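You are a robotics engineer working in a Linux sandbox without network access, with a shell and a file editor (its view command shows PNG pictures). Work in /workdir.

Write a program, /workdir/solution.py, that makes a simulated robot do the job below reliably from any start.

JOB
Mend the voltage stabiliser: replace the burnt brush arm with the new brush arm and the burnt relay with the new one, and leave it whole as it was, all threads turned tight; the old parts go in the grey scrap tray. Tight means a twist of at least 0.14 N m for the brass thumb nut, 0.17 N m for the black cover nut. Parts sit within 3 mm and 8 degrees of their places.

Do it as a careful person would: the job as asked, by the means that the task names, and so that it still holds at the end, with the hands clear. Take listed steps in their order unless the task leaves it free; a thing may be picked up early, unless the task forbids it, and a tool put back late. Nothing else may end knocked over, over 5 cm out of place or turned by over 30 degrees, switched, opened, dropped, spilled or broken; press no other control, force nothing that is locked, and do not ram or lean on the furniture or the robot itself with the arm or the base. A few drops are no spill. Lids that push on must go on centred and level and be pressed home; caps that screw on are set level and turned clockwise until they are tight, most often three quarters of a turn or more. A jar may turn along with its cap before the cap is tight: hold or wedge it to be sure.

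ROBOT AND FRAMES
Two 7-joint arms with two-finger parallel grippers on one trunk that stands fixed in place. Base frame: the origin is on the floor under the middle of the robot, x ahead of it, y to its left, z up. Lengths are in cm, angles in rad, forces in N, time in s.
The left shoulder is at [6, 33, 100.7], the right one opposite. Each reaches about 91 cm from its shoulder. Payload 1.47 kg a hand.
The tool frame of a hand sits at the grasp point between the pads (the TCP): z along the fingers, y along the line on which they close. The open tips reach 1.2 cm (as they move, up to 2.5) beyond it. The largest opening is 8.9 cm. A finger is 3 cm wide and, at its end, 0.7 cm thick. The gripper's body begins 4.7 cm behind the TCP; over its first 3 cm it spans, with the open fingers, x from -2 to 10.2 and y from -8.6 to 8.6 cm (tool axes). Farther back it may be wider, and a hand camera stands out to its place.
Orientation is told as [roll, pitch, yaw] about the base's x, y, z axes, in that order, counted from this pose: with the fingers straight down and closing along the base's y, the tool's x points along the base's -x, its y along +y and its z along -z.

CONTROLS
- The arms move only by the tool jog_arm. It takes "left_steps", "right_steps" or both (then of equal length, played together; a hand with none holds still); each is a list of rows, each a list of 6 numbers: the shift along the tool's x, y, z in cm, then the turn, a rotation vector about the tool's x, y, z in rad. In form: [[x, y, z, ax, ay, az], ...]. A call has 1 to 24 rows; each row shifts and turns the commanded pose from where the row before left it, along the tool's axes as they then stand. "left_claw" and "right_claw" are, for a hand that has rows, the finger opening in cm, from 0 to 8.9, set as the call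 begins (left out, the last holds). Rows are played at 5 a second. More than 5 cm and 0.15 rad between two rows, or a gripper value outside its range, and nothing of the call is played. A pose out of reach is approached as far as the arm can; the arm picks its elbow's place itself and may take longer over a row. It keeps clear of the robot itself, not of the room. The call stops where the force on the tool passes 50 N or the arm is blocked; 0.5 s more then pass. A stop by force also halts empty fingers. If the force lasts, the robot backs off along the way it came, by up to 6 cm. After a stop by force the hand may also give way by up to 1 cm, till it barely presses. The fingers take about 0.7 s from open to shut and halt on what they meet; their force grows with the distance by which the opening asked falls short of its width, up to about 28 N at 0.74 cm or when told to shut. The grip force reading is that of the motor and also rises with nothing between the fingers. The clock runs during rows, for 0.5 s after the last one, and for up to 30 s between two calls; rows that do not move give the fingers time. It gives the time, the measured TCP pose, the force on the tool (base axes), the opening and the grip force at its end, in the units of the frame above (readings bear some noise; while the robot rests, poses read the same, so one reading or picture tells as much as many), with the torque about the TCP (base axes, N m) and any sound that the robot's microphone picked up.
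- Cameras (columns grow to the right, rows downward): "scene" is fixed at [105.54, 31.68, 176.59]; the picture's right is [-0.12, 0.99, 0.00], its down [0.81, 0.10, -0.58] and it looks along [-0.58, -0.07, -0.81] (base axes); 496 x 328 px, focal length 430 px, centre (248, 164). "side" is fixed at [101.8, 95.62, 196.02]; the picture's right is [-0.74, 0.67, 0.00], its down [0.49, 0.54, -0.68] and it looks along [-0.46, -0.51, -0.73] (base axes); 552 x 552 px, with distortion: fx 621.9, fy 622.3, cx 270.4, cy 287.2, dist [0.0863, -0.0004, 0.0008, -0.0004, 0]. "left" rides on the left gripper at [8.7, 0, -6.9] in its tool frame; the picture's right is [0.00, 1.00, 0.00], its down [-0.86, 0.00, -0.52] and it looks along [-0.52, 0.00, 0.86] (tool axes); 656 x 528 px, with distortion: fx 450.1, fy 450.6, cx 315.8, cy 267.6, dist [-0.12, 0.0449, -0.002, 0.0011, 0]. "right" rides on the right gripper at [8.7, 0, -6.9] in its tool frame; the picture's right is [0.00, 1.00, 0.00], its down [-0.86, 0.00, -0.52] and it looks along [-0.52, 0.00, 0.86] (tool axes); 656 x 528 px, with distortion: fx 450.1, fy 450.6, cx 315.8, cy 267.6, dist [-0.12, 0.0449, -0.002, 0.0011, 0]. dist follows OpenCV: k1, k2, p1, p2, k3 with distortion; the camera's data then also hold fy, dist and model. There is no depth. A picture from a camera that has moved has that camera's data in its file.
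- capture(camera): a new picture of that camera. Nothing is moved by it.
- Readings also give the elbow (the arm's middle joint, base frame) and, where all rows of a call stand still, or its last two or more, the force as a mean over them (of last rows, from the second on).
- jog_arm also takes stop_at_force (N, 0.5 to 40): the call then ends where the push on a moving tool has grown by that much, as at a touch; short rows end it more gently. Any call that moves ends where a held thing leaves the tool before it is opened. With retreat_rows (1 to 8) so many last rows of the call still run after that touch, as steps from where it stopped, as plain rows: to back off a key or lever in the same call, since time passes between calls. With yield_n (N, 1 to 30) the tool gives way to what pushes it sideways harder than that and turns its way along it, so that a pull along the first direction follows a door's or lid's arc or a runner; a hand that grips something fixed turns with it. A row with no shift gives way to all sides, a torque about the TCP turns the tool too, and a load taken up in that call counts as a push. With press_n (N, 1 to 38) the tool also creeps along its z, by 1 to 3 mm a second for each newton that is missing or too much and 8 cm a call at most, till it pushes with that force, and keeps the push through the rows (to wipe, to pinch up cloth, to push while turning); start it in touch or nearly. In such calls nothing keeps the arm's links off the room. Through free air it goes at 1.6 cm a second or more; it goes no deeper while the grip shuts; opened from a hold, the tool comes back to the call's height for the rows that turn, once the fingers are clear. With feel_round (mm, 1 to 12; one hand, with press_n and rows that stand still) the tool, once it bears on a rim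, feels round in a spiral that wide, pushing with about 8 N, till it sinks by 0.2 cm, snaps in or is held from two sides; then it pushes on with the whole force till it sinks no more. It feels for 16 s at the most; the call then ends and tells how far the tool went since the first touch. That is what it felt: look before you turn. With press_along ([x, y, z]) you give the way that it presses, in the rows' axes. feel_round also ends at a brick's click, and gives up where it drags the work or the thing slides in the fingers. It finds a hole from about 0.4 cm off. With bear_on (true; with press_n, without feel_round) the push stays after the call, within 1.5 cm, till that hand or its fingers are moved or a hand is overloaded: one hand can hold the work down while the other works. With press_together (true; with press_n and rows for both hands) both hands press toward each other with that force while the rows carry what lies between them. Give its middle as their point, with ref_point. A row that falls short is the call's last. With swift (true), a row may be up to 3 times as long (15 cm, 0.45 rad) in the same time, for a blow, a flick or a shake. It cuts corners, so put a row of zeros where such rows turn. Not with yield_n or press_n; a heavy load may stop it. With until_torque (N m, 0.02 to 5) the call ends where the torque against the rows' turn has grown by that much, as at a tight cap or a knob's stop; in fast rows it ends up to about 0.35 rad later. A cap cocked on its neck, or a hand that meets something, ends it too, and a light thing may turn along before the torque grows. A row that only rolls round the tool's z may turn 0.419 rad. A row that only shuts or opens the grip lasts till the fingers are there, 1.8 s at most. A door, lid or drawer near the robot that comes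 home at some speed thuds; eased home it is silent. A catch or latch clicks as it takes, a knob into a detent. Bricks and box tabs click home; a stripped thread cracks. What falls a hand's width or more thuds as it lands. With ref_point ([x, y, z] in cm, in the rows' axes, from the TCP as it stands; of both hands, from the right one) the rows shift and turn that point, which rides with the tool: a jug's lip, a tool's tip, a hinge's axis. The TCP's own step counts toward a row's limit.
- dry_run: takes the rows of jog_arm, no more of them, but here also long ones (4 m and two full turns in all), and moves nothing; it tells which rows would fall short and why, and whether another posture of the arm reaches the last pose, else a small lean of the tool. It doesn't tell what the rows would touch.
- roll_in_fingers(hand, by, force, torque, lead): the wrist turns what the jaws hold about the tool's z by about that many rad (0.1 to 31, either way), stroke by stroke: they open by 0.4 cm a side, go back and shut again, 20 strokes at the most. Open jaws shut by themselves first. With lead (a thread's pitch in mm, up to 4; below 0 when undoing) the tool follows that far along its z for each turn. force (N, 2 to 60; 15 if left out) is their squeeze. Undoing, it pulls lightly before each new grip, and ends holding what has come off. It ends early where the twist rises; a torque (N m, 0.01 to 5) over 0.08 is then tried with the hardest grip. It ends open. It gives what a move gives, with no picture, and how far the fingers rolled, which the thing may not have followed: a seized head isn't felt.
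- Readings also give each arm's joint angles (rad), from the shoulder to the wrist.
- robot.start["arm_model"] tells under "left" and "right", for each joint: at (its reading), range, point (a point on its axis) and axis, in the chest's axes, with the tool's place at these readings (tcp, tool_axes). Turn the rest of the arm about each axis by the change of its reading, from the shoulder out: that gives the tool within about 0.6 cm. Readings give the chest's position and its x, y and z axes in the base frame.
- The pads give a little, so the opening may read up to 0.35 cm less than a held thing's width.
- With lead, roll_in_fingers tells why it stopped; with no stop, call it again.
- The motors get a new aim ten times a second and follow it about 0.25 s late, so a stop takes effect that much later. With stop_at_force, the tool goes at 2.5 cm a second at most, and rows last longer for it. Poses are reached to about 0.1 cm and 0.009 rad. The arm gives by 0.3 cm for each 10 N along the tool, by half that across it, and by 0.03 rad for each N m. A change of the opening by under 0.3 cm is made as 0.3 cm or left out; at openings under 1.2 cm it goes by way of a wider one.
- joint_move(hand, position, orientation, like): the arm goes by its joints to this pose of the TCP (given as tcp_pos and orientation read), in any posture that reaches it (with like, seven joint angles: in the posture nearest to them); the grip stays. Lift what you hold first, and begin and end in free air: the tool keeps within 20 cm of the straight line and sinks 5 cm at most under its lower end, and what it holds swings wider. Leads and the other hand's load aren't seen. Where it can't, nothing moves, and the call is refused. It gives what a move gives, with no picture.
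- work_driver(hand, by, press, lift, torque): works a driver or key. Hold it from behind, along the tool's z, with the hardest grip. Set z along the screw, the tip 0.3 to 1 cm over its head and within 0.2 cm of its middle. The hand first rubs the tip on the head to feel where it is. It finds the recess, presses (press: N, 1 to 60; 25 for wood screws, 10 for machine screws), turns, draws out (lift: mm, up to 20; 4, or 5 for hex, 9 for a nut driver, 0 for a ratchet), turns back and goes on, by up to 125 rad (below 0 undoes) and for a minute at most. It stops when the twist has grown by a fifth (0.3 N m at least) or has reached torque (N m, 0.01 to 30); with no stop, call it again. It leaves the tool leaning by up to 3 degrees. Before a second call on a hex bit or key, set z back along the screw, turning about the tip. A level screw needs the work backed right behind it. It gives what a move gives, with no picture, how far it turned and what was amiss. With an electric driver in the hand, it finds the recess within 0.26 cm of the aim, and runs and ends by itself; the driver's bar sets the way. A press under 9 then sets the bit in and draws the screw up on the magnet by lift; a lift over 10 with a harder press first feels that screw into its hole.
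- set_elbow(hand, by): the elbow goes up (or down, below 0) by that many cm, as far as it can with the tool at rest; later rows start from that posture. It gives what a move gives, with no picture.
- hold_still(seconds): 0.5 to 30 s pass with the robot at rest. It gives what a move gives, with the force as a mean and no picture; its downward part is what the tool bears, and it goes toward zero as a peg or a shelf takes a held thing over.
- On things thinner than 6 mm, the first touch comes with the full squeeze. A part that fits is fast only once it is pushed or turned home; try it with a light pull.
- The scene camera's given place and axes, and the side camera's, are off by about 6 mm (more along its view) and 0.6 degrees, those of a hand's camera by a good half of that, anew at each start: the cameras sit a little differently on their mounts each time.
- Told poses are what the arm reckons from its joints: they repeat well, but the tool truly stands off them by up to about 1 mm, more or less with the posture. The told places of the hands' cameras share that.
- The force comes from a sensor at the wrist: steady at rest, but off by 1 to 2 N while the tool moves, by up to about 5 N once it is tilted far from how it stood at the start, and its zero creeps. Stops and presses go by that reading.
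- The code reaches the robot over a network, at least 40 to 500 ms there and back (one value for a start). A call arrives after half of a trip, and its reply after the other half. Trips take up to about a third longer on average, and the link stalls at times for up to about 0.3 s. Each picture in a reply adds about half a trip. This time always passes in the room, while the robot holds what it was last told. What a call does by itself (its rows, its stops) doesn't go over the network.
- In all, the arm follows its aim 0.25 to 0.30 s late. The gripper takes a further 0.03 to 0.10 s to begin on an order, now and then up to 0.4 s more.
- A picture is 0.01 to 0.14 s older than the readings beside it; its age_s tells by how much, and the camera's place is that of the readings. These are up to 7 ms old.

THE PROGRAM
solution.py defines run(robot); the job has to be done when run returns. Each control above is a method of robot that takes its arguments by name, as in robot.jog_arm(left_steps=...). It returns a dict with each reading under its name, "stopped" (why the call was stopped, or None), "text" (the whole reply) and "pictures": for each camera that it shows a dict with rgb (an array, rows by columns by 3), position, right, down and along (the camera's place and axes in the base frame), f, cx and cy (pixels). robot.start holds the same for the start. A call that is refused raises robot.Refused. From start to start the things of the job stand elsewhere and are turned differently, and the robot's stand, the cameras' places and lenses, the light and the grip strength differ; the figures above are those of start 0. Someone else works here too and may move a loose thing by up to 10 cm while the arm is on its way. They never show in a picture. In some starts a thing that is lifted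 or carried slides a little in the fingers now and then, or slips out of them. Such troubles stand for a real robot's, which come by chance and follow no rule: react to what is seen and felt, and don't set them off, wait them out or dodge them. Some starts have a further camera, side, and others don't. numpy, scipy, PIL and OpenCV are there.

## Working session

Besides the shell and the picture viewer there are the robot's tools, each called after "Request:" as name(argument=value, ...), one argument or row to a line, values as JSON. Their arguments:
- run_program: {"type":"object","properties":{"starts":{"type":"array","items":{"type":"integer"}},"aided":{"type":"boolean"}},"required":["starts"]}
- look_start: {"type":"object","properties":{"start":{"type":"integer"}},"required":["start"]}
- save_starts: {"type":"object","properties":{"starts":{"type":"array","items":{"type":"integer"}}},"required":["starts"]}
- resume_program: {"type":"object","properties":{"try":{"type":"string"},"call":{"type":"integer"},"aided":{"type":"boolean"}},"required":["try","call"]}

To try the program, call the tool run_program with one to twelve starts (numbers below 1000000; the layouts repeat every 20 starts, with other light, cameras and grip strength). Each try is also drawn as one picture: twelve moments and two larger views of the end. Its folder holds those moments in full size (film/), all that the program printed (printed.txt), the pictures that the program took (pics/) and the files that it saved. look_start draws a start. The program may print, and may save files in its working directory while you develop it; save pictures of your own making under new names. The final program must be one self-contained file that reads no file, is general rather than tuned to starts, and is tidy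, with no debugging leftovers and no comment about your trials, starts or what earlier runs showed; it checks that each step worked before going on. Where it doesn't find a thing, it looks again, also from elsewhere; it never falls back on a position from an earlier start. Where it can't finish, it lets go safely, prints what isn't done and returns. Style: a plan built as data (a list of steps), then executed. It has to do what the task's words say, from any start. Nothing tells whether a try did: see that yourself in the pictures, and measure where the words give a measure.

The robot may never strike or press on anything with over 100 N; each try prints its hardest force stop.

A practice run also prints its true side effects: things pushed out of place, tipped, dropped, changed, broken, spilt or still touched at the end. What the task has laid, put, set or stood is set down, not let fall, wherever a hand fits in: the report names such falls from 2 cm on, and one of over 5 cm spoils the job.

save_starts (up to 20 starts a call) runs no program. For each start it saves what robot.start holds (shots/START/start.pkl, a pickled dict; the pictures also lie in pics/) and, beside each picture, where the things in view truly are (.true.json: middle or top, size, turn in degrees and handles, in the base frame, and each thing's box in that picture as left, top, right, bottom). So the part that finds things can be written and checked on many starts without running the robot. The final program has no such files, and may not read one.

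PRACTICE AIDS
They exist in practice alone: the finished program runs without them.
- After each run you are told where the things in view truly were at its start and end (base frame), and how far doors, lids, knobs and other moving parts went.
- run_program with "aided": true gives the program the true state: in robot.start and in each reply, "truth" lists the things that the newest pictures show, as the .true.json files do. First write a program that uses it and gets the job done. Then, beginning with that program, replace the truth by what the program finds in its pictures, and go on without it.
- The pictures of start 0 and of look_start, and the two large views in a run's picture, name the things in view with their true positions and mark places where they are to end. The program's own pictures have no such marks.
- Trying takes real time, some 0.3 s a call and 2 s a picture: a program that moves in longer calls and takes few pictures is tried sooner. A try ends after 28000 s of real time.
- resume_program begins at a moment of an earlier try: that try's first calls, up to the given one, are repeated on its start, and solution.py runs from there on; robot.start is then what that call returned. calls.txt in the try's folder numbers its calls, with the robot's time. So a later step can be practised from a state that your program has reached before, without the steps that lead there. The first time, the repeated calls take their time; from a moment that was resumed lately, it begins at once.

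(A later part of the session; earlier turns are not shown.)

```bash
    return found


def at_rest(shape, pose):
    """A fitted pose in the form that the grips expect: a nut's axis pointing up, a near-level face level."""
    if shape.period == 0:
        if pose.R[2, 2] < 0:
            pose = ends_swapped(shape, pose, pose.R[:, 0])
        if pose.tilt > 0.01:
            x = unit(np.cross(UP, pose.R[:, 2]))
            pose = Pose(pose.p, np.c_[x, np.cross(pose.R[:, 2], x), pose.R[:, 2]])
    top = pose.R @ np.where(np.abs(pose.R[2]) == np.abs(pose.R[2]).max(), np.sign(pose.R[2]), 0)
    if top[2] < np.cos(0.09):
        return pose
    R = rot(np.cross(top, UP)) @ pose.R
    return Pose(pose @ shape.middle - R @ shape.middle, R)
EOF
cat > src/e_bench.py <<'EOF'


# ---------------------------------------------------------------- what is known of the bench

BENCH_GUESS = 76.0
GOOD = 0.5  # the grade from which a fit is believed
FIXTURES = ("cover", "chassis", "spares tray", "scrap tray")


class Bench:
    """Where the things are, and the looks and moves of the left hand that keep track of them."""

    def __init__(self, robot):
        self.robot = robot
        self.left, self.right = Hand(robot, "left"), Hand(robot, "right")
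        self.level = BENCH_GUESS
        self.at = {}  # where each thing was last seen or put
        self.solids = {name: list(shape.solids) for name, shape in SHAPES.items()}
        self.fitted = {"chassis", "cover", "first cover nut", "second cover nut",
                       "brass nut", "burnt arm", "burnt relay"}
        self.seats = {name: seat.pose for name, seat in SEATS.items()}
        self.astray = set()  # the parts that may have fallen over or away
        self.held, self.grip, self.grasp = None, None, None  # the part in the left hand, and its pose in the tool's frame
        self.grid = np.stack(np.meshgrid(np.arange(15.0, 95), np.arange(-60.0, 110), indexing="ij"), -1)
        self.bare = None  # the cells of the grid where the bench is bare
        self.reserved = {}  # the places kept free for things

    def seat(self, name):
        return self.at["chassis"] @ self.seats[name]

    def middle(self, name):
        return self.at[name] @ SHAPES[name].middle

    def casing(self):
        """What is to be seen of the stabiliser."""
        return "cover" if "cover" in self.fitted else "chassis"

    def update(self, name, pose):
        """Notes a thing's new pose; what is fitted to the stabiliser goes along with it."""
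        if name == self.casing():
            change = pose @ self.at[name].inverse()
            self.at.update({other: change @ self.at[other] for other in self.fitted if other in self.at})
        self.at[name] = pose

    def relief(self, without=None):
        """The heights of all things but the part in the hand; of one more, only the body is left out."""
        return Relief(self.level, [pose @ solid for name, pose in self.at.items()
                                   if name != self.held and (name == without or name not in self.astray)
                                   for solid in self.solids[name][name == without:]])

    # ---- moving

    def travel(self, goal, claw=None):
        """Goes to a pose, or to as near above it as is safe, in an arc over what stands in the way."""
        hand, relief, gap = self.left, self.relief(), 1.2 if self.held else 2.0
        load = self.grasp @ SHAPES[self.held].points if self.held else np.zeros((0, 3))

        def clear(pose, *openings):
            points = np.concatenate([load, *(p for o in openings for p in hand_points(round(o, 1), round(o, 1)))])
            return pose.p[2] + gap - relief.gap(pose @ points, 2.0)

        openings = hand.opening, hand.opening if claw is None else claw
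        if clear(hand.pose, *openings) > hand.pose.p[2] + 0.3:
            hand.move(hand.within_reach(hand.pose.at_height(clear(hand.pose, *openings))), pace=1.5)
        way = hand.way_to(hand.within_reach(goal.at_height(max(goal.p[2], clear(goal, *openings)))), 2.8)
        need, index = np.array([clear(pose, *openings) for pose in way]), np.arange(len(way))
        heights = (need - 2.0 * np.maximum(np.abs(index - index[:, None]) - 1, 0)).max(1)
        way = [hand.within_reach(pose.at_height(max(height, pose.p[2]))) for pose, height in zip(way, heights)]
        if way[0].p[2] > hand.pose.p[2] + 1:
            hand.move(way[0], pace=2.0)
        hand.arrive([hand.pose] + way[1:], claw)

    def descend(self, goal, claw=None):
        """Goes to above a pose, and then warily down to it."""
        self.travel(goal, claw)
        if length(goal.p - self.left.pose.p) > 0.3 and self.left.feel(goal, 7, 0.5):
            raise Trouble("the hand met something on its way down")

    # ---- looking

    def look(self):
        """A picture of the left camera, with the part in the hand left out."""
        view = self.left.view()
        return view.hide(view.tool @ self.grasp @ SHAPES[self.held].points) if self.held else view

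    def look_at(self, place, distance, twist=None):
        """A picture from over a place; with no twist given, the wrist stays about as it is."""
        twist = np.clip(self.left.twist, -2, 2) if twist is None else twist
        self.travel(self.left.over(place, distance, twist), None if self.held else 7.0)
        return self.look()

    def sight(self, name, view, span=0.0):
        """Fits a thing in a view, at or within a span of where it was last seen."""
        shape, last = SHAPES[name], self.at[name]
        pose, grade = match([view], shape, around(last, 0.25))
        if grade < 0.65 and span:
            others = [p for other, p in self.at.items() if other not in (name, self.held, *FIXTURES)]
            elsewhere, rival = spot(view, shape, last, span, avoid=() if name in FIXTURES else others)
            if rival > grade + 0.1:
                pose, grade = elsewhere, rival
        if grade < GOOD:
            return False
        if shape.period == np.pi and pose.R[:, 0] @ last.R[:, 0] < 0:
            pose = ends_swapped(shape, pose, pose.R[:, 2])
        self.update(name, pose)
        return True

    def find(self, name, twist=None):
        """Looks for a thing from above its last place, and then from elsewhere."""
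        if name in self.fitted:
            name = self.casing()
        if name not in self.astray:
            near = 15 if name in FIXTURES else 11
            for distance, turn in ((near, twist), (22, 0.0), (22, 2.1), (22, -2.1))[:4 if name in FIXTURES else 2]:
                last = self.at[name]
                if self.sight(name, self.look_at(self.aim(name), distance, turn), 13):
                    if self.at[name].away(last) > 1:
                        self.look_round(name)
                        self.sight(name, self.look_at(self.aim(name), near, twist), 2)
                    return
        if name in FIXTURES and name not in self.astray:
            raise Trouble(f"the {name} is not to be seen")
        self.locate(name)

    def aim(self, name):
        """The place to point at for a good view of a thing."""
        return self.at[name] @ [0, 0, 4] if name in ("cover", "chassis") else self.middle(name)

    def look_round(self, name):
        """Checks on the big things beside one that has moved."""
        beside = [other for other in FIXTURES if other not in (name, self.held, *self.astray)
                  and (other not in self.fitted or other == self.casing()) and self.at[other].away(self.at[name]) < 20]
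        for other in beside:
            self.sight(other, self.look_at(self.aim(other), 20), 13)

    def locate(self, name):
        """Searches for a part that may lie anywhere and on any side, in wider and wider steps along the bench."""
        self.astray.add(name)
        self.fitted.discard(name)
        shape, last = SHAPES[name], self.middle(name)
        for shift in ((0, 0), (0, 0), (-6, 16), (-6, -16), (8, 16), (8, -16), (0, 36), (0, -36)):
            centre = np.r_[last[:2] + shift, self.level + 2]
            turn = np.clip(self.left.twist, -0.5, 0.5) + 0.0
            views = [self.look_at(centre, 21, turn + twist) for twist in (0.0, 2.0, -2.0)]
            for other in FIXTURES:
                if other != name and other not in self.fitted - {self.casing()} and length(self.aim(other) - centre) < 16:
                    self.sight(other, views[0], 13)
            pose, grade = self.scan(name, views, centre)
            if grade > 0.3:
                views = [self.look_at(pose @ shape.middle, 12, turn + twist) for twist in (-2.0, 0.0, 2.0)]
                pose, grade = refit(views, shape, pose)
            if grade >= 0.42:
                self.at[name] = at_rest(shape, pose)
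                self.astray.discard(name)
                self.note_if_fitted(name)
                return
        raise Trouble(f"the {name} is not to be seen")

    def scan(self, name, views, centre):
        """The best fit of a stray part in some views, lying on whatever is near a centre."""
        shape, relief = SHAPES[name], self.relief()
        if name == "cover":
            seeds = [Pose(centre).at_height(self.level + z) for z in (-0.8, 1.4)]
            return max((spot(view, shape, seed, 16, range(6)) for view in views for seed in seeds), key=lambda m: m[1])
        places = centre + lattice(15, 0.4, np.arange(-1.6, 11, 0.45))
        lying = (places[:, 2] > relief.under(places, 0) - 0.1) & (places[:, 2] < relief.under(places, 1.2) + shape.size)
        return hunt(views, shape, places[lying])

    def note_if_fitted(self, name):
        """Counts a part that has dropped back onto its stud or into its socket as fitted."""
        if name not in self.seats or any(SEATS[other] is SEATS[name] for other in self.fitted & set(SEATS)):
            return
        offset = self.seat(name).inverse() @ self.at[name]
        if length(offset.p[:2]) < 0.5 and offset.tilt < 0.25 and abs(offset.p[2]) < 0.7 * SEATS[name].entry:
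            self.fitted.add(name)

    # ---- the first looks

    def survey(self):
        """Finds the stabiliser, the trays and the bare bench."""
        height = BENCH_GUESS + 30
        self.right.swing(pointing_down(44, -20, height, -0.3))
        views = [self.right.view()]
        self.right.move(self.right_rest())
        self.left.swing(pointing_down(44, 58, height, -0.3))
        views.append(self.left.view())
        for y, yaw in ((30, 0.9), (6, 0.4)):
            self.left.move(pointing_down(48, y, height, yaw))
            views.append(self.left.view())
        views.append(room_view(self.robot.capture(camera="scene")["pictures"]["scene"]))
        for name in ("cover", "spares tray", "scrap tray"):
            for y in (-5, 20, 45, None):
                pose, grade = max((spot(view, SHAPES[name], upright(55, 10, BENCH_GUESS), 55, (0, 1, 2, 5))
                                   for view in views[::-1]), key=lambda m: m[1])
                if grade >= GOOD + 0.05 or y is None:
                    break
                self.left.move(self.left.over(np.array([58, y, BENCH_GUESS]), 32, 1.5))
                views.append(self.left.view())
            if grade < GOOD:
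                raise Trouble(f"the {name} is not to be seen")
            self.at[name] = pose.at_height(BENCH_GUESS)
        self.at["chassis"] = self.at["cover"]
        self.at.update({name: self.seat(name) for name in ("first cover nut", "second cover nut")})
        self.map_bench(views)

    def map_bench(self, views):
        cells = np.dstack([self.grid, np.full(self.grid.shape[:2], self.level)])
        wood, votes = 0.0, 0.0
        for view in views:
            pixels = view.project(cells)
            seen = view.sees(pixels) & ((cells - view.camera.p) @ view.camera.R[:, 2] > 5)
            wood = wood + seen * view.sample(cv2.GaussianBlur(view.cue("wood"), (0, 0), 2), pixels)
            votes = votes + seen
        self.bare = cv2.medianBlur((wood > 0.4 * np.maximum(votes, 1)).astype(np.uint8), 5)

    def right_rest(self):
        return pointing_down(28, -52, self.level + 30, 1.2)

    def touch(self, spot_, yaw):
        """Feels with the shut finger tips for a surface near a point, and gives its height."""
        hand = self.left
        probe = pointing_down(*spot_, yaw).raised(tip_reach(0))
        probe = min(probe, probe.turned(np.pi), key=lambda pose: abs(hand.twist_at(pose)))
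        self.descend(probe.raised(1.8), 0)
        if not hand.feel(probe.raised(-1.8), 3, 0.2):
            raise Trouble("the finger tips found nothing to touch")
        touched = hand.pose
        hand.move(touched.raised(0.5))
        hand.feel(touched.raised(-0.4), 3, 0.06)
        return hand.pose.p[2] - tip_reach(0)

    def calibrate(self):
        """Feels for the height of the cover, and corrects the left camera's mount by views of it."""
        hand = self.left
        hand.mount[:] = 0
        self.find("cover", 0.0)
        cover = self.at["cover"]
        spots_ = [cover @ [-s * 2.5, s * 3.6, COVER_TOP] for s in (1, -1)]
        self.level = self.touch(min(spots_, key=lambda p: hand.overreach(pointing_down(*p))), cover.yaw) - COVER_TOP
        rise = self.level - cover.p[2]
        self.at = {name: pose.raised(rise) for name, pose in self.at.items()}
        along, views = rot_z(hand.linkage.bearing(cover.p)), []
        for shift, twist, height in (((0, 0), -2.3, 17), ((0, 0), -0.8, 23), ((0, 0), 0.8, 17), ((0, 0), 2.3, 23),
                                     ((-6, 6), 1.2, 18), ((-6, -6), -1.2, 18)):
            self.travel(hand.down_at(cover.p + along @ [*shift, rise + height], twist), 8.9)
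            views.append(hand.view())
        nuts = [piece for s in (1, -1) for piece in (circle(7 * s, 4 * s, 10.6, 1.17, "-red", -1),
                                                     circle(7 * s, 4 * s, 10.6, 0.27, count=12))]
        edges = Samples(*SHAPES["cover"].edges.pieces, *nuts)
        pose, share, _ = fit(views, edges, self.at["cover"], reaches=(24, 16, 10, 6, 4, 3, 2), calibrate=True)
        if share < 0.6 or length(hand.mount[:3]) > 1.5:
            raise Trouble("the camera's views of the cover do not agree")
        self.update("cover", pose)

    def find_spares(self):
        """Finds the new parts in their tray."""
        self.find("spares tray", 0.0)
        tray = self.at["spares tray"]
        views = [self.look_at(tray.p, 16, twist) for twist in (0.6, -1.5)]
        for name, height in (("new arm", 1.4), ("new relay", 1.7)):
            pose, grade = max((spot(view, SHAPES[name], tray.raised(height), 7) for view in views), key=lambda m: m[1])
            if grade >= GOOD:
                self.at[name] = pose
                self.solids["spares tray"].append(tray.inverse() @ pose @ HOLDERS[name])
            else:
                self.at[name] = tray
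                self.locate(name)
        if self.at["new relay"].R[:, 0] @ self.at["new arm"].R[:, 0] < 0:
            self.at["new relay"] = self.at["new relay"].turned(np.pi)

    def inspect(self):
        """Finds which way round the open chassis stands, and where its parts sit."""
        chassis, shape = self.at["chassis"], SHAPES["chassis"]
        for twist in (None, 2.1, -2.1):
            view = self.look_at(self.aim("chassis"), 17, twist)
            pose, grade = match([view], shape, around(chassis, 0.25) + around(chassis.turned(np.pi), 0.25))
            if grade < GOOD:
                pose, grade = spot(view, shape, chassis, 13)
            if grade >= GOOD:
                break
        else:
            raise Trouble("the open chassis is not to be seen")
        if np.cos(pose.yaw - chassis.yaw) < 0:
            for name in ("cover", "first cover nut", "second cover nut"):
                self.seats[name] = upright(0, 0, 0, np.pi) @ self.seats[name]
        self.at["chassis"] = pose
        self.at.update({name: self.seat(name) for name in ("brass nut", "burnt arm", "burnt relay")})

    # ---- free places

    def free_places(self, name, footprint):
        """Poses on the bare bench that have room for a footprint, the nearest to the stabiliser first."""
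        taken = np.ones_like(self.bare)
        for other, pose in [*self.at.items(), *self.reserved.items()]:
            if other != name or other in self.fitted:
                outline = (pose @ SHAPES[other].points)[:, :2] - self.grid[0, 0]
                cv2.fillConvexPoly(taken, cv2.convexHull(outline[:, ::-1].round().astype(np.int32)), 0)
        inland = cv2.distanceTransform(np.pad(self.bare, 1), cv2.DIST_L2, 5)[1:-1, 1:-1]
        room = np.minimum(inland + 2.5, cv2.distanceTransform(taken, cv2.DIST_L2, 5)) * self.bare
        chassis, shoulder, found = self.at["chassis"], self.left.linkage.shoulder, []
        for turn in (0, 0.5, -0.5, 1, -1, np.pi / 2)[:6 if len(footprint) > 1 else 1]:
            cells = np.argwhere(room > 4)
            spread = (footprint @ rot_z(chassis.yaw + turn).T)[:, :2].round().astype(int)
            covered = np.clip(cells[:, None] + spread, 0, np.array(room.shape) - 1)
            for cell, least in zip(cells, room[covered[..., 0], covered[..., 1]].min(1)):
                pose = upright(*self.grid[tuple(cell)], self.level, chassis.yaw + turn)
                radius = length((pose.p - shoulder)[:2])
                if least > 4 and 36 < radius < 65:
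                    found.append((pose.away(chassis) + 4 * max(7.5 - least, 0) + 4 * abs(turn) + max(45 - radius, 0), pose))
        return [pose for _, pose in sorted(found, key=lambda f: f[0])]
EOF
rm src/e_job.py; cat > src/f_job.py <<'EOF'


# ---------------------------------------------------------------- handling the parts

TWISTS = {"brass nut": 0.24, "first cover nut": 0.27, "second cover nut": 0.27}  # N m, well over tight
HANDLE = grip_from_above(SHAPES["cover"], 10.15)._replace(opening=3.4)


class Job(Bench):
    """The steps of the job. Each can be run again after a trouble, from whatever state that has left."""

    def __init__(self, robot):
        super().__init__(robot)
        self.home = None  # where the stabiliser stood, while it is drawn nearer
        self.holding_down = False

    def fits(self, tool, grip, relief):
        """Whether the hand can be at a pose, and come to it from above."""
        hand = self.left
        return (hand.overreach(tool.raised(4)) <= 0 and abs(hand.twist_at(tool)) < 2.8
                and relief.room(tool, grip) > 0.17 and hand.linkage.ease(tool) > 0.1)

    def strain(self, tool):
        """A cost for how far the wrist is rolled at a pose."""
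        return 0.1 * self.left.twist_at(tool) ** 2

    def choices(self, name, *places):
        """The grips that fit a part where it lies, best first; the wrist's roll at further places counts too."""
        part, relief = self.at[name], self.relief(without=name)
        options = grips(SHAPES[name], part)
        if name == "cover":
            options = [HANDLE, HANDLE._replace(pose=HANDLE.pose.turned(np.pi))]
        options.sort(key=lambda grip: grip.cost + sum(self.strain(p @ grip.pose) for p in (part, *places)))
        return (grip for grip in options if self.fits(part @ grip.pose, grip, relief))

    def reach(self, name, grip):
        """Brings the open fingers down around a part, after a last look."""
        hand, shape = self.left, SHAPES[name]
        seen = self.casing() if name in self.fitted else name
        last = self.at[name]
        self.descend((last @ grip.pose).raised(shape.size * (name != "cover") + 0.8 + 2 * (name == "cover")), grip.opening)
        if not self.sight(seen, self.look()) and seen == name:
            self.find(name)
            if self.at[name].away(last) > 0.5:
                raise Trouble(f"the {name} is no longer where it was")
            self.descend((last @ grip.pose).raised(3.2), grip.opening)
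        goal = self.at[name] @ grip.pose
        hand.move(goal.at_height(hand.pose.p[2]))
        if hand.feel(goal, 6, 0.4):
            raise Trouble(f"the fingers met something on their way to the {name}")
        hand.settle(goal)

    def shut_on(self, name, grip):
        hand = self.left
        hand.claw(0)
        if abs(hand.opening - grip.width + 0.03) > 0.3:
            hand.claw(grip.opening)
            raise Trouble(f"the fingers did not close on the {name}")

    def keep(self, name, grip):
        """Notes that a part is in the hand: squared and centred by the fingers."""
        planned, shape = grip.pose.inverse(), SHAPES[name]
        miss = self.left.pose.inverse() @ self.middle(name) - planned @ shape.middle
        self.held, self.grip, self.grasp = name, grip, planned.shifted(np.clip(miss, -0.3, 0.3) * [1, 0, 1])
        self.left.load = grip.width

    def take(self, name, grip):
        """Picks a part up."""
        self.reach(name, grip)
        self.shut_on(name, grip)
        self.keep(name, grip)
        self.lift_out(name)

    def lift_out(self, name):
        """Draws the part in the hand straight up, until it is free of its seat."""
        hand, fitted = self.left, name in self.fitted
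        self.fitted.discard(name)
        if hand.feel(hand.pose.raised(SEATS[name].entry + 0.4 if fitted else 1.2), 9, 0.4):
            raise Trouble(f"the {name} is caught")
        if name == "cover":
            hand.move(hand.pose.raised(8 * fitted + 0.5), pace=0.8)

    def measure_grasp(self, view):
        """Corrects how the part sits in the fingers, where it may have slid."""
        shape, start = SHAPES[self.held], view.tool @ self.grasp
        starts = [start] + [start.shifted(view.tool.R @ by) for by in ([0, 0, 0.4], [0.3, 0, 0.2], [-0.3, 0, 0.2])]
        pose, grade = match([view], shape, starts, range(6) if self.held == "cover" else (0, 2, 4), 0.25, 0.2, view.tool.R)
        if grade >= GOOD:
            self.grasp = view.tool.inverse() @ pose

    def let_go(self, rest):
        hand, name = self.left, self.held
        hand.ease_off(rest)
        self.at[name] = hand.pose @ self.grasp
        hand.load, self.held = 0.0, None
        hand.claw(self.grip.opening)

    def landing(self, name, grip, grasp, axes, place, relief):
        """The tool's pose with a part's middle over a place and lowered to rest, and the gap then left under it."""
        shape = SHAPES[name]
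        tool = Pose(place - axes @ (grasp @ shape.middle), axes)
        under_part, under_hand = relief.gap(tool @ grasp @ shape.points, 0.8), relief.room(tool, grip) - 0.2
        return tool.raised(-min(under_part, under_hand)), max(under_part - under_hand, 0.0)

    def set_down(self, goal):
        """Lowers the part in the hand until it rests, near a pose of the tool, and lets it go."""
        hand = self.left
        self.descend(goal.raised(2.2))
        rest = hand.weigh()
        if not hand.feel(goal.raised(0.5), 4, 0.3) and not hand.feel(goal.raised(-1.2)):
            raise Trouble(f"the {self.held} found nothing to rest on")
        self.let_go(rest)

    # ---- parking parts, and standing them up

    def parking(self, name, options):
        """A grip out of some, and the tool's pose that then sets a part on the bench as upright as it can be."""
        hand, shape, relief = self.left, SHAPES[name], self.relief()
        places = self.free_places(name, np.zeros((1, 3)))
        if not places:
            raise Trouble("there is no free place on the bench")
        flat, ways = Relief(self.level, []), []
        for grip, grasp in options:
            up = grasp.R[:, 2] * (-np.sign(grasp.R[2, 2]) if shape.period == 0 else 1)
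            side = np.cross([0, 1, 0], up if abs(up[1]) < 0.5 else grasp.R[:, 0])
            for top, rank in ((up, 0), (side, 8), (-side, 8), (np.cross(side, [0, 1, 0]), 9), (np.cross([0, 1, 0], side), 9)):
                tilt = np.arctan2(top[0], -top[2])
                for short in (0.0, 0.4)[:1 + (rank == 0 and shape.high[2] < 2)]:
                    lean = tilt - np.clip(tilt, -short, short)
                    if abs(top[1]) < 0.5 and -0.75 < lean < 1.15 and top @ up > -0.5:
                        axes = DOWN @ rot([0, -lean, 0])
                        drop = self.landing(name, grip, grasp, axes, places[0].p, flat)[1]
                        if drop < 0.6 * (shape.high[2] < 2 or rank > 0) + 0.02:
                            ways.append((grip.cost + rank + abs(lean) + 2 * drop + 2 * short, grip, grasp, lean))
        for _, grip, grasp, lean in sorted(ways, key=lambda way: way[0])[:40]:
            for place in places[:400:20]:
                turns = [hand.down_at(place.p, twist).R @ rot([0, -lean, 0]) for twist in (0, 0.8, -0.8, 1.6, -1.6, 2.4, -2.4)]
                outward = rot_z(hand.linkage.bearing(place.p))[:, 0] * bool(shape.period)
                for axes in sorted(turns, key=lambda R: round(R @ grasp.R[:, 2] @ outward * 2)):
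                    tool, _ = self.landing(name, grip, grasp, axes, place.p, flat)
                    if self.fits(tool, grip, relief):
                        return grip, tool
        raise Trouble(f"there is no way to set the {name} down")

    def park(self):
        """Sets the part in the hand down on a free place of the bench."""
        name = self.held
        if name == "cover":
            goal = self.reserved["cover"].raised(-0.8) @ self.grasp.inverse()
        else:
            _, goal = self.parking(name, [(self.grip, self.grasp)])
        self.set_down(goal)
        pose = self.at[name]
        if name == "cover" or (SHAPES[name].period == 0 and abs(pose.R[2, 2]) > 0.99):
            pose = at_rest(SHAPES[name], pose)
            self.at[name] = pose.raised(self.level - (pose @ SHAPES[name].points)[:, 2].min())
        else:
            self.astray.add(name)

    def stand_up(self, name):
        """Moves a loose part to the open bench, turning it towards upright."""
        options = [(grip, grip.pose.inverse()) for grip in self.choices(name)]
        if not options:
            raise Trouble(f"there is no way to grip the {name}")
        grip, _ = self.parking(name, options)
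        self.take(name, grip)
        self.park()

    # ---- taking parts out

    def nut_grip(self, name, twist):
        grip, seat = grip_from_above(SHAPES[name], 0.28), self.seat(name)
        self.at[name] = seat
        return grip._replace(pose=seat.inverse() @ self.left.down_at(seat @ grip.pose.p, twist))

    def wind_back(self, name, grip, twist, height):
        """Rolls the open fingers back for a new stroke, and keeps them centred on a nut."""
        hand = self.left
        hand.roll(twist - hand.twist, then=[STILL])
        centred = Pose(self.seat(name) @ grip.pose.p, rot_z(hand.pose.yaw + np.pi) @ DOWN).raised(height)
        if length(centred.p - hand.pose.p) > 0.12:
            hand.move(centred)

    def unscrew(self, name):
        """Turns a nut off its stud, and keeps hold of it."""
        hand, grip = self.left, self.nut_grip(name, STROKE)
        self.reach(name, grip)
        for stroke in range(14):
            height = min(0.08 * stroke, 0.45)
            if stroke:
                self.wind_back(name, grip, STROKE, height)
            rest = hand.weigh()
            self.shut_on(name, grip)
            hand.roll(-STROKE - hand.twist, PITCH, then=[hand.rise(0.2), STILL, STILL, STILL])
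            if hand.force[2] - rest > -1.8:
                hand.jog([hand.rise(0.3), STILL, STILL, STILL])
                if hand.force[2] - rest > -2.5:
                    self.at[name] = hand.pose @ grip.pose.inverse()
                    self.keep(name, grip)
                    self.lift_out(name)
                    return
                hand.jog([hand.rise(-0.3)])
            hand.jog([hand.rise(-0.2)])
            hand.claw(grip.opening)
        raise Trouble(f"the {name} does not come off")

    def hold_pose(self):
        """The right hand's pose with its finger tips on a wall beside the relay, and the side of that wall."""
        hand, chassis, found = self.right, self.at["chassis"], []
        for side, along in ((-1, 6.9), (1, 4.8)):
            for bearing, worth in ((50, 1.0), (130, 1.0), (35, 0.5), (22, 0.3)):
                for tilt in np.radians([60, 68, 52]):
                    roll = -side * np.pi / 2 * (1 if bearing < 90 else -1)
                    R = leaning(chassis.yaw + side * np.radians(bearing) + np.pi, tilt, roll)
                    lowest = min((R @ [0, y, tip_reach(0)] for y in (-0.6, 0.6)), key=lambda p: p[2])
                    pose = Pose(chassis @ [along, side * 5.85, WALL_TOP] - lowest, R)
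                    ease = min(hand.linkage.ease(pose), hand.linkage.ease(pose.raised(9)), 0.6)
                    found.append((worth * ease * (1 if side < 0 else 0.25), side, pose))
        ease, side, pose = max(found, key=lambda f: f[0])
        if ease <= 0:
            raise Trouble("the right hand cannot reach the chassis")
        return pose, side

    def hold_down(self, pose):
        hand = self.right
        self.holding_down = True
        hand.claw(0)
        hand.swing(pose.raised(9))
        hand.move(pose.raised(1.5), pace=2.0)
        hand.settle(pose.raised(1.5))
        if not hand.feel(pose.raised(-0.8), 4) or abs(hand.pose.p[2] - pose.p[2]) > 0.6:
            raise Trouble("the right hand missed the chassis")
        hand.press(30, 2, bear_on=True)

    def release_chassis(self):
        hand = self.right
        if self.holding_down:
            hand.follow(hand.way_to(hand.pose.raised(10), 1.5))
            hand.swing(self.right_rest())
            self.holding_down = False

    def unplug(self, name):
        """Pulls a relay out of its socket while the right hand holds the chassis down."""
        hand = self.left
        pose, side = self.hold_pose()
        grip = grip_from_above(SHAPES[name], 1.0, side * np.pi / 2)._replace(width=2.8, opening=3.8)
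        self.at[name] = self.seat(name)
        self.travel((self.at[name] @ grip.pose).raised(12), grip.opening)
        self.hold_down(pose)
        self.reach(name, grip)
        rest, start = hand.weigh(), hand.pose.p[2]
        self.shut_on(name, grip)
        self.keep(name, grip)
        for _ in range(12):
            hand.jog([hand.rise(0.15)] * 2 + [STILL] * 3)
            if hand.pose.p[2] > start + 1.1 and hand.force[2] - rest > -3:
                self.fitted.discard(name)
                hand.move(hand.pose.raised(5), pace=1.5)
                return self.release_chassis()
            if hand.force[2] - rest < -41:
                break
        raise Trouble(f"the {name} does not come out")

    def fetch(self, name):
        """Gets a part into the hand, off its seat or from wherever it lies."""
        if self.held == name:
            return
        self.find(name, STROKE - 0.6 if name in TWISTS and name in self.fitted else None)
        if name in self.fitted and name in TWISTS:
            return self.unscrew(name)
        if name in self.fitted and SEATS[name] is RELAY_SEAT:
            return self.unplug(name)
        grip = next(self.choices(name), None)
        if grip is None:
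            raise Trouble(f"there is no way to grip the {name}")
        self.take(name, grip)

    def take_off(self, name):
        """Takes a part off the stabiliser and sets it on the bench."""
        self.fetch(name)
        self.park()

    def scrap_pose(self):
        """The tool's pose that lays the part in the hand on a free part of the scrap tray's floor."""
        hand, relief, tray, shape = self.left, self.relief(), self.at["scrap tray"], SHAPES[self.held]
        bearing, found = hand.linkage.bearing(tray.p), []
        for tilt in np.radians([0, 12, 24, 36, 46, 55, 63]):
            for twist in (0, np.pi / 2, -np.pi / 2):
                axes = leaning(bearing, tilt, np.pi + twist)
                for shift in lattice(3, 1.0):
                    tool, drop = self.landing(self.held, self.grip, self.grasp, axes, tray @ shift, relief)
                    part = tray.inverse() @ tool @ self.grasp @ shape.points
                    spare = (SHAPES["scrap tray"].high - np.abs(part))[:, :2].min()
                    if spare > 1.2 and part[:, 2].min() < 1.3 and hand.overreach(tool.raised(5)) <= 0:
                        crowding = max(3 - length(shift), 0) * 0.15 + max(2.2 - spare, 0)
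                        found.append((tilt + 0.2 * abs(twist) + 2 * drop + crowding, tool))
        for _, tool in sorted(found, key=lambda f: f[0]):
            if hand.linkage.ease(tool) > 0.1:
                return tool
        raise Trouble("there is no way into the scrap tray")

    def scrap(self, name):
        """Lays a burnt part in the scrap tray."""
        self.fetch(name)
        self.measure_grasp(self.left.view())
        self.find("scrap tray", 0.0)
        self.descend(self.scrap_pose().raised(4))
        last = self.at["scrap tray"]
        if not self.sight("scrap tray", self.look(), 13) or self.at["scrap tray"].away(last) > 0.6:
            self.find("scrap tray", 0.0)
        self.set_down(self.scrap_pose())

    # ---- putting parts in

    def seating(self, name, grip, grasp, relief):
        """The tool's pose that has a part on its seat, if there is room for the hand."""
        turns = np.arange(0, 2 * np.pi, np.pi / 6) if SHAPES[name].period == 0 else [0.0]
        tools = sorted((self.seat(name).turned(turn) @ grasp.inverse() for turn in turns), key=self.strain)
        return next((tool for tool in tools if self.fits(tool, grip, relief)), None)

    def fetch_for_seat(self, name):
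        """Gets a part into the hand in a grip with which it can be put on its seat."""
        for _ in range(5):
            if self.held != name:
                self.find(name)
            if self.held == name or name in self.fitted:
                self.fetch(name)
                if self.seating(name, self.grip, self.grasp, self.relief()):
                    return
                self.park()
                continue
            relief, seats = self.relief(without=name), [self.seat(name)] * bool(SHAPES[name].period)
            options = self.choices(name, *seats) if self.at[name].tilt < 0.3 else ()
            grip = next((g for g in options if g.cost < 3 and self.seating(name, g, g.pose.inverse(), relief)), None)
            if grip:
                return self.take(name, grip)
            self.stand_up(name)
        raise Trouble(f"the {name} cannot be held the right way")

    def present(self, name):
        """Brings a part to just above its seat. Gives the tool's pose with the part seated, and the free force."""
        hand, entry = self.left, 8.8 if name == "cover" else SEATS[name].entry
        if not self.held:
            self.find("chassis")
        self.fetch_for_seat(name)
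        planned = self.seating(name, self.grip, self.grasp, self.relief())
        seated = self.seat(name).inverse() @ planned @ self.grasp
        self.travel(planned.raised(entry + 1.4))
        if name != "cover" and not self.sight(self.casing(), self.look(), 13):
            self.find("chassis")
        self.descend((self.seat(name) @ seated @ self.grasp.inverse()).raised(entry + 1.4))
        view = hand.view()
        self.measure_grasp(view)
        if name != "cover":
            self.sight(self.casing(), view.hide(view.tool @ self.grasp @ SHAPES[name].points))
        goal = self.seat(name) @ seated @ self.grasp.inverse()
        hand.move(goal.raised(entry + 0.5), pace=0.5)
        hand.settle(goal.raised(entry + 0.5))
        return goal, hand.weigh()

    def thread_on(self, goal, rest, depth):
        """Lowers a part over its studs, feeling round where it catches. Tells whether it got to within a depth."""
        hand = self.left
        for _ in range(3):
            hand.feel(hand.pose.at_height(goal.p[2] - 0.4), 3.5, 0.12 if hand.pose.p[2] < goal.p[2] + 3 else 0.25)
            for options in ({}, {"feel_round": 4}):
                caught = hand.pose.p[2]
                if caught - goal.p[2] < depth:
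                    return True
                hand.press(7, 0.4 if options else 1, **options)
                if hand.pose.p[2] < caught - 0.3:
                    break
            else:
                return False
            hand.ease_off(rest)
        return hand.pose.p[2] - goal.p[2] < depth

    def leave_fitted(self, name, rest):
        self.let_go(rest)
        self.fitted.add(name)
        self.at[name] = self.seat(name)

    def put_on(self, name):
        """Puts the cover over its studs, or the brush arm over its stud and pin."""
        hand = self.left
        goal, rest = self.present(name)
        if not self.thread_on(goal, rest, 0.35 if name == "cover" else 1.2):
            raise Trouble(f"the {name} does not go over its stud")
        hub = hand.pose @ self.grasp
        for turn in (0.07, -0.07, 0.14, -0.14, None):
            if hand.pose.p[2] - goal.p[2] < 0.35:
                return self.leave_fitted(name, rest)
            if turn is None:
                raise Trouble(f"the {name} does not go over its pin")
            hand.move((hub.turned(turn) @ self.grasp.inverse()).raised(0.3))
            hand.feel(hand.pose.at_height(goal.p[2] - 0.4), 4)

    def screw_on(self, name):
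        """Puts a nut on its stud and turns it tight."""
        hand = self.left
        if name not in self.fitted:
            goal, rest = self.present(name)
            if not self.thread_on(goal, rest, SEATS[name].entry - 0.3):
                raise Trouble(f"the {name} does not go over its stud")
            self.leave_fitted(name, rest)
            hand.move(hand.pose.raised(2.5))
        else:
            self.find(name)
        grip = self.nut_grip(name, -STROKE)
        self.reach(name, grip._replace(pose=grip.pose.raised(0.4)))
        for stroke in range(10):
            if stroke:
                self.wind_back(name, grip, -STROKE, max(0.45 - 0.08 * stroke, 0.05))
            self.shut_on(name, grip)
            hand.jog([hand.rise(-0.1)] * (stroke == 0))
            risen = hand.roll(STROKE - hand.twist, PITCH, until_torque=0.12)
            hand.claw(grip.opening)
            if risen and stroke > 2:
                break
        self.wind_back(name, grip, 0.0, 0.05)
        for _ in range(3):
            reply = self.robot.roll_in_fingers(hand="left", by=12, force=28, torque=TWISTS[name], lead=10 * PITCH)
            if "torque asked" in (hand.read(reply) or ""):
                break
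            self.wind_back(name, grip, 0.0, 0.05)
        else:
            self.fetch(name)
            raise Trouble(f"the {name} does not get tight")
        top = self.seat(name) @ (SHAPES[name].high * UP)
        if self.touch(top, hand.pose.yaw) - top[2] > 0.25:
            self.fetch(name)
            raise Trouble(f"the {name} is tight before it is down")

    def plug_in(self, name):
        """Puts a relay's blades into the socket and presses it home."""
        hand = self.left
        if name not in self.fitted:
            goal, rest = self.present(name)
            hand.feel(goal, 3, 0.1)
            hand.press(16, 1.4)
            if hand.pose.p[2] - goal.p[2] > 0.4:
                hand.ease_off(rest + 4)
                hand.press(8, 0.4, feel_round=4)
                for force in (20, 28, 36):
                    if hand.pose.p[2] - goal.p[2] > 0.3:
                        hand.press(force, 1.4)
            if hand.pose.p[2] - goal.p[2] > 0.4:
                hand.ease_off(rest)
                raise Trouble(f"the {name} does not go into its socket")
            self.leave_fitted(name, rest)
        else:
            self.find(name)
        top = self.seat(name) @ (SHAPES[name].high * UP)
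        self.touch(top, self.seat(name).yaw)
        hand.press(36, 2)
        hand.move(hand.pose.raised(2))
        if self.touch(top, self.seat(name).yaw) - top[2] > 0.22:
            raise Trouble(f"the {name} is not home")

    # ---- the stabiliser as a whole

    def slide(self, goal):
        """Draws the closed stabiliser over the bench by its handle."""
        hand, grip = self.left, next(self.choices("cover"), HANDLE)
        self.reach("cover", grip)
        self.shut_on("cover", grip)
        start = hand.pose
        hand.feel(start.shifted((goal.p - self.at["cover"].p) * [1, 1, 0]), 25, 0.3)
        hand.claw(grip.opening)
        self.update("cover", self.at["cover"].shifted((hand.pose.p - start.p) * [1, 1, 0]))
        self.find("cover")
        if self.at["cover"].away(goal) > 1:
            raise Trouble("the stabiliser did not slide to its place")

    def make_room(self):
        """Draws the stabiliser within reach if it is not, and chooses a place for its cover."""
        hand = self.left
        self.find("cover")
        cover = self.at["cover"]
        tools = [pointing_down(*(cover @ p)) for p in ([7, 4, 16], [-7, -4, 16], [0, 0, 24])]
        shift = max((hand.within_reach(tool).p - tool.p for tool in tools), key=length)
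        if shift.any():
            self.home = self.home or cover
            self.slide(cover.shifted(shift + 0.7 * unit(shift)))
        places = self.free_places("cover", block((-8.6, 8.6), (-6.1, 6.1), (0,), 2))
        if not places:
            raise Trouble("there is no free place for the cover")
        self.reserved["cover"] = places[0]

    def put_back(self):
        if self.home:
            self.find("cover")
            self.slide(self.home)

    def recover(self):
        """Frees both hands after a trouble, and notes a part that has left the fingers."""
        hand, name = self.left, self.held
        width, hand.load = hand.load, 0.0
        hand.weigh()
        if name and (hand.opening < 0.4 or name in self.fitted):
            self.held = None
            if name not in self.fitted:
                self.at[name] = hand.pose @ self.grasp
                self.astray.add(name)
            hand.claw(self.grip.opening)
        elif name:
            hand.load = hand.opening
            self.grip = self.grip._replace(width=width)
        hand.feel(hand.within_reach(hand.pose.raised(3)), 15, 0.5)
        self.release_chassis()

    def withdraw(self):
        """Takes the empty left hand away from the bench."""
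        if self.held:
            self.park()
        self.travel(self.left.down_at(self.left.linkage.shoulder + [30, 18, 8]), 8.9)


PLAN = [
    ("survey",),
    ("calibrate",),
    ("find_spares",),
    ("make_room",),
    ("take_off", "first cover nut"),
    ("take_off", "second cover nut"),
    ("take_off", "cover"),
    ("inspect",),
    ("take_off", "brass nut"),
    ("scrap", "burnt arm"),
    ("put_on", "new arm"),
    ("screw_on", "brass nut"),
    ("scrap", "burnt relay"),
    ("plug_in", "new relay"),
    ("put_on", "cover"),
    ("screw_on", "first cover nut"),
    ("screw_on", "second cover nut"),
    ("put_back",),
    ("withdraw",),
]
TRIES = 6


def attempt(job, step, *names):
    """Runs a step until it works. Gives None, or the last trouble."""
    trouble = None
    for _ in range(TRIES):
        try:
            if trouble:
                job.recover()
            getattr(job, step)(*names)
            return None
        except (Trouble, job.robot.Refused) as caught:
            trouble = caught
    return trouble


def run(robot):
    job = Job(robot)
    for index, step in enumerate(PLAN):
        trouble = attempt(job, *step)
        if trouble:
            print(f"Stopped: {trouble}. Not done:", "; ".join(" ".join(s).replace("_", " ") for s in PLAN[index:]))
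            attempt(job, "recover")
            attempt(job, "withdraw")
            return
    print("The stabiliser is mended and closed.")
EOF
python dev/build.py --final && python -c "
import solution as s; print(len(open('solution.py').read().split('\n')))"
```

```text
1888
```

```bash
cd /workdir; ls -la . src dev; wc -l src/*.py solution.py; ls runs
```

```text
.:
total 128
drwxr-xr-x  9 agent agent  4096 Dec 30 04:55 .
drwxr-xr-x 22 root  root   4096 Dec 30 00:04 ..
drwxr-xr-x  2 agent agent  4096 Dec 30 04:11 dev
drwxr-xr-x  3 agent agent  4096 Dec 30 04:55 old
drwxr-xr-x  2 agent agent  4096 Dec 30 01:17 pics
drwxr-xr-x 35 agent agent  4096 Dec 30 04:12 runs
drwxr-xr-x 22 agent agent  4096 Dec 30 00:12 shots
-rw-r--r--  1 agent agent 90651 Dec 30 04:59 solution.py
drwxr-xr-x  2 agent agent  4096 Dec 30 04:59 src
drwxr-xr-x  3 agent agent  4096 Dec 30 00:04 start0

dev:
total 196
drwxr-xr-x 2 agent agent  4096 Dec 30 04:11 .
drwxr-xr-x 9 agent agent  4096 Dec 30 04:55 ..
-rw-r--r-- 1 agent agent  3764 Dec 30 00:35 base.py
-rw-r--r-- 1 agent agent   784 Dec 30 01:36 build.py
-rw-r--r-- 1 agent agent   864 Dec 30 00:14 e1.py
-rw-r--r-- 1 agent agent  1035 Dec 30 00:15 e2.py
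-rw-r--r-- 1 agent agent   411 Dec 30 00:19 e3.py
-rw-r--r-- 1 agent agent  2842 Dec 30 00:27 e4.py
-rw-r--r-- 1 agent agent  2531 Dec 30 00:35 e5.py
-rw-r--r-- 1 agent agent  1701 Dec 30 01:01 e6.py
-rw-r--r-- 1 agent agent  2671 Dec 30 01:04 e7.py
-rw-r--r-- 1 agent agent   920 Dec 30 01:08 g1.py
-rw-r--r-- 1 agent agent  1195 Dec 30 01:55 g10.py
-rw-r--r-- 1 agent agent  1377 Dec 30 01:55 g11.py
-rw-r--r-- 1 agent agent   782 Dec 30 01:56 g12.py
-rw-r--r-- 1 agent agent   292 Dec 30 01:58 g13.py
-rw-r--r-- 1 agent agent   363 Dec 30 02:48 g14.py
-rw-r--r-- 1 agent agent  1553 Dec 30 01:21 g2.py
-rw-r--r-- 1 agent agent  2612 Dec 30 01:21 g3.py
-rw-r--r-- 1 agent agent   928 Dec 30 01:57 g4.py
-rw-r--r-- 1 agent agent  1155 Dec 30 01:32 g5.py
-rw-r--r-- 1 agent agent   986 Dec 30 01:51 g6.py
-rw-r--r-- 1 agent agent  1275 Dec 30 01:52 g7.py
-rw-r--r-- 1 agent agent   377 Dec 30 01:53 g8.py
-rw-r--r-- 1 agent agent  1065 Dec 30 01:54 g9.py
-rw-r--r-- 1 agent agent   119 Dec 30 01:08 hdr.py
-rw-r--r-- 1 agent agent  1233 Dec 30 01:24 k2.py
-rw-r--r-- 1 agent agent  2446 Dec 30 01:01 kin.py
-rw-r--r-- 1 agent agent   196 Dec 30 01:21 m0.pkl
-rw-r--r-- 1 agent agent   419 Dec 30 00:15 mont.py
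-rw-r--r-- 1 agent agent   602 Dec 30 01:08 mounts.pkl
-rw-r--r-- 1 agent agent   630 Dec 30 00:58 mp.py
-rw-r--r-- 1 agent agent  6146 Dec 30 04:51 off.py
-rw-r--r-- 1 agent agent   204 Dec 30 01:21 p0.pkl
-rw-r--r-- 1 agent agent  4881 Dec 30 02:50 spy.py
-rw-r--r-- 1 agent agent  6772 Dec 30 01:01 t.py
-rw-r--r-- 1 agent agent 13689 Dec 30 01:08 vis.py
-rw-r--r-- 1 agent agent   679 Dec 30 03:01 x0.py
-rw-r--r-- 1 agent agent  5272 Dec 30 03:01 x1.py
-rw-r--r-- 1 agent agent  3295 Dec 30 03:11 x2.py
-rw-r--r-- 1 agent agent  1552 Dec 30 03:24 x3.py
-rw-r--r-- 1 agent agent  1710 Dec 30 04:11 x4.py

src:
total 112
drwxr-xr-x 2 agent agent  4096 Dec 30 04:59 .
drwxr-xr-x 9 agent agent  4096 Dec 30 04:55 ..
-rw-r--r-- 1 agent agent  5325 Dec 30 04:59 a_head.py
-rw-r--r-- 1 agent agent 21774 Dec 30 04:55 b_vision.py
-rw-r--r-- 1 agent agent  7397 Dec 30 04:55 c_things.py
-rw-r--r-- 1 agent agent  7892 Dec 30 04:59 d_hand.py
-rw-r--r-- 1 agent agent  5525 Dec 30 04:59 d_room.py
-rw-r--r-- 1 agent agent 16757 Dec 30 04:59 e_bench.py
-rw-r--r-- 1 agent agent 25981 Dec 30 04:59 f_job.py
   162 src/a_head.py
   459 src/b_vision.py
   121 src/c_things.py
   164 src/d_hand.py
   105 src/d_room.py
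   310 src/e_bench.py
   566 src/f_job.py
  1887 solution.py
  3774 total
002_start0
003_start0
004_start0
005_start0
006_start0
007_start0
007_start21
007_start4
007_start42
007_start68
007_start97
008_start3
009_start0
009_start1
009_start2
009_start3
010_start0
010_start1
010_start2
010_start3
011_start3
012_start3
013_start3
014_start3
015_start3
016_start3
017_start3
018_start3
019_start3
020_start3
021_start3
022_start2
022_start3
```

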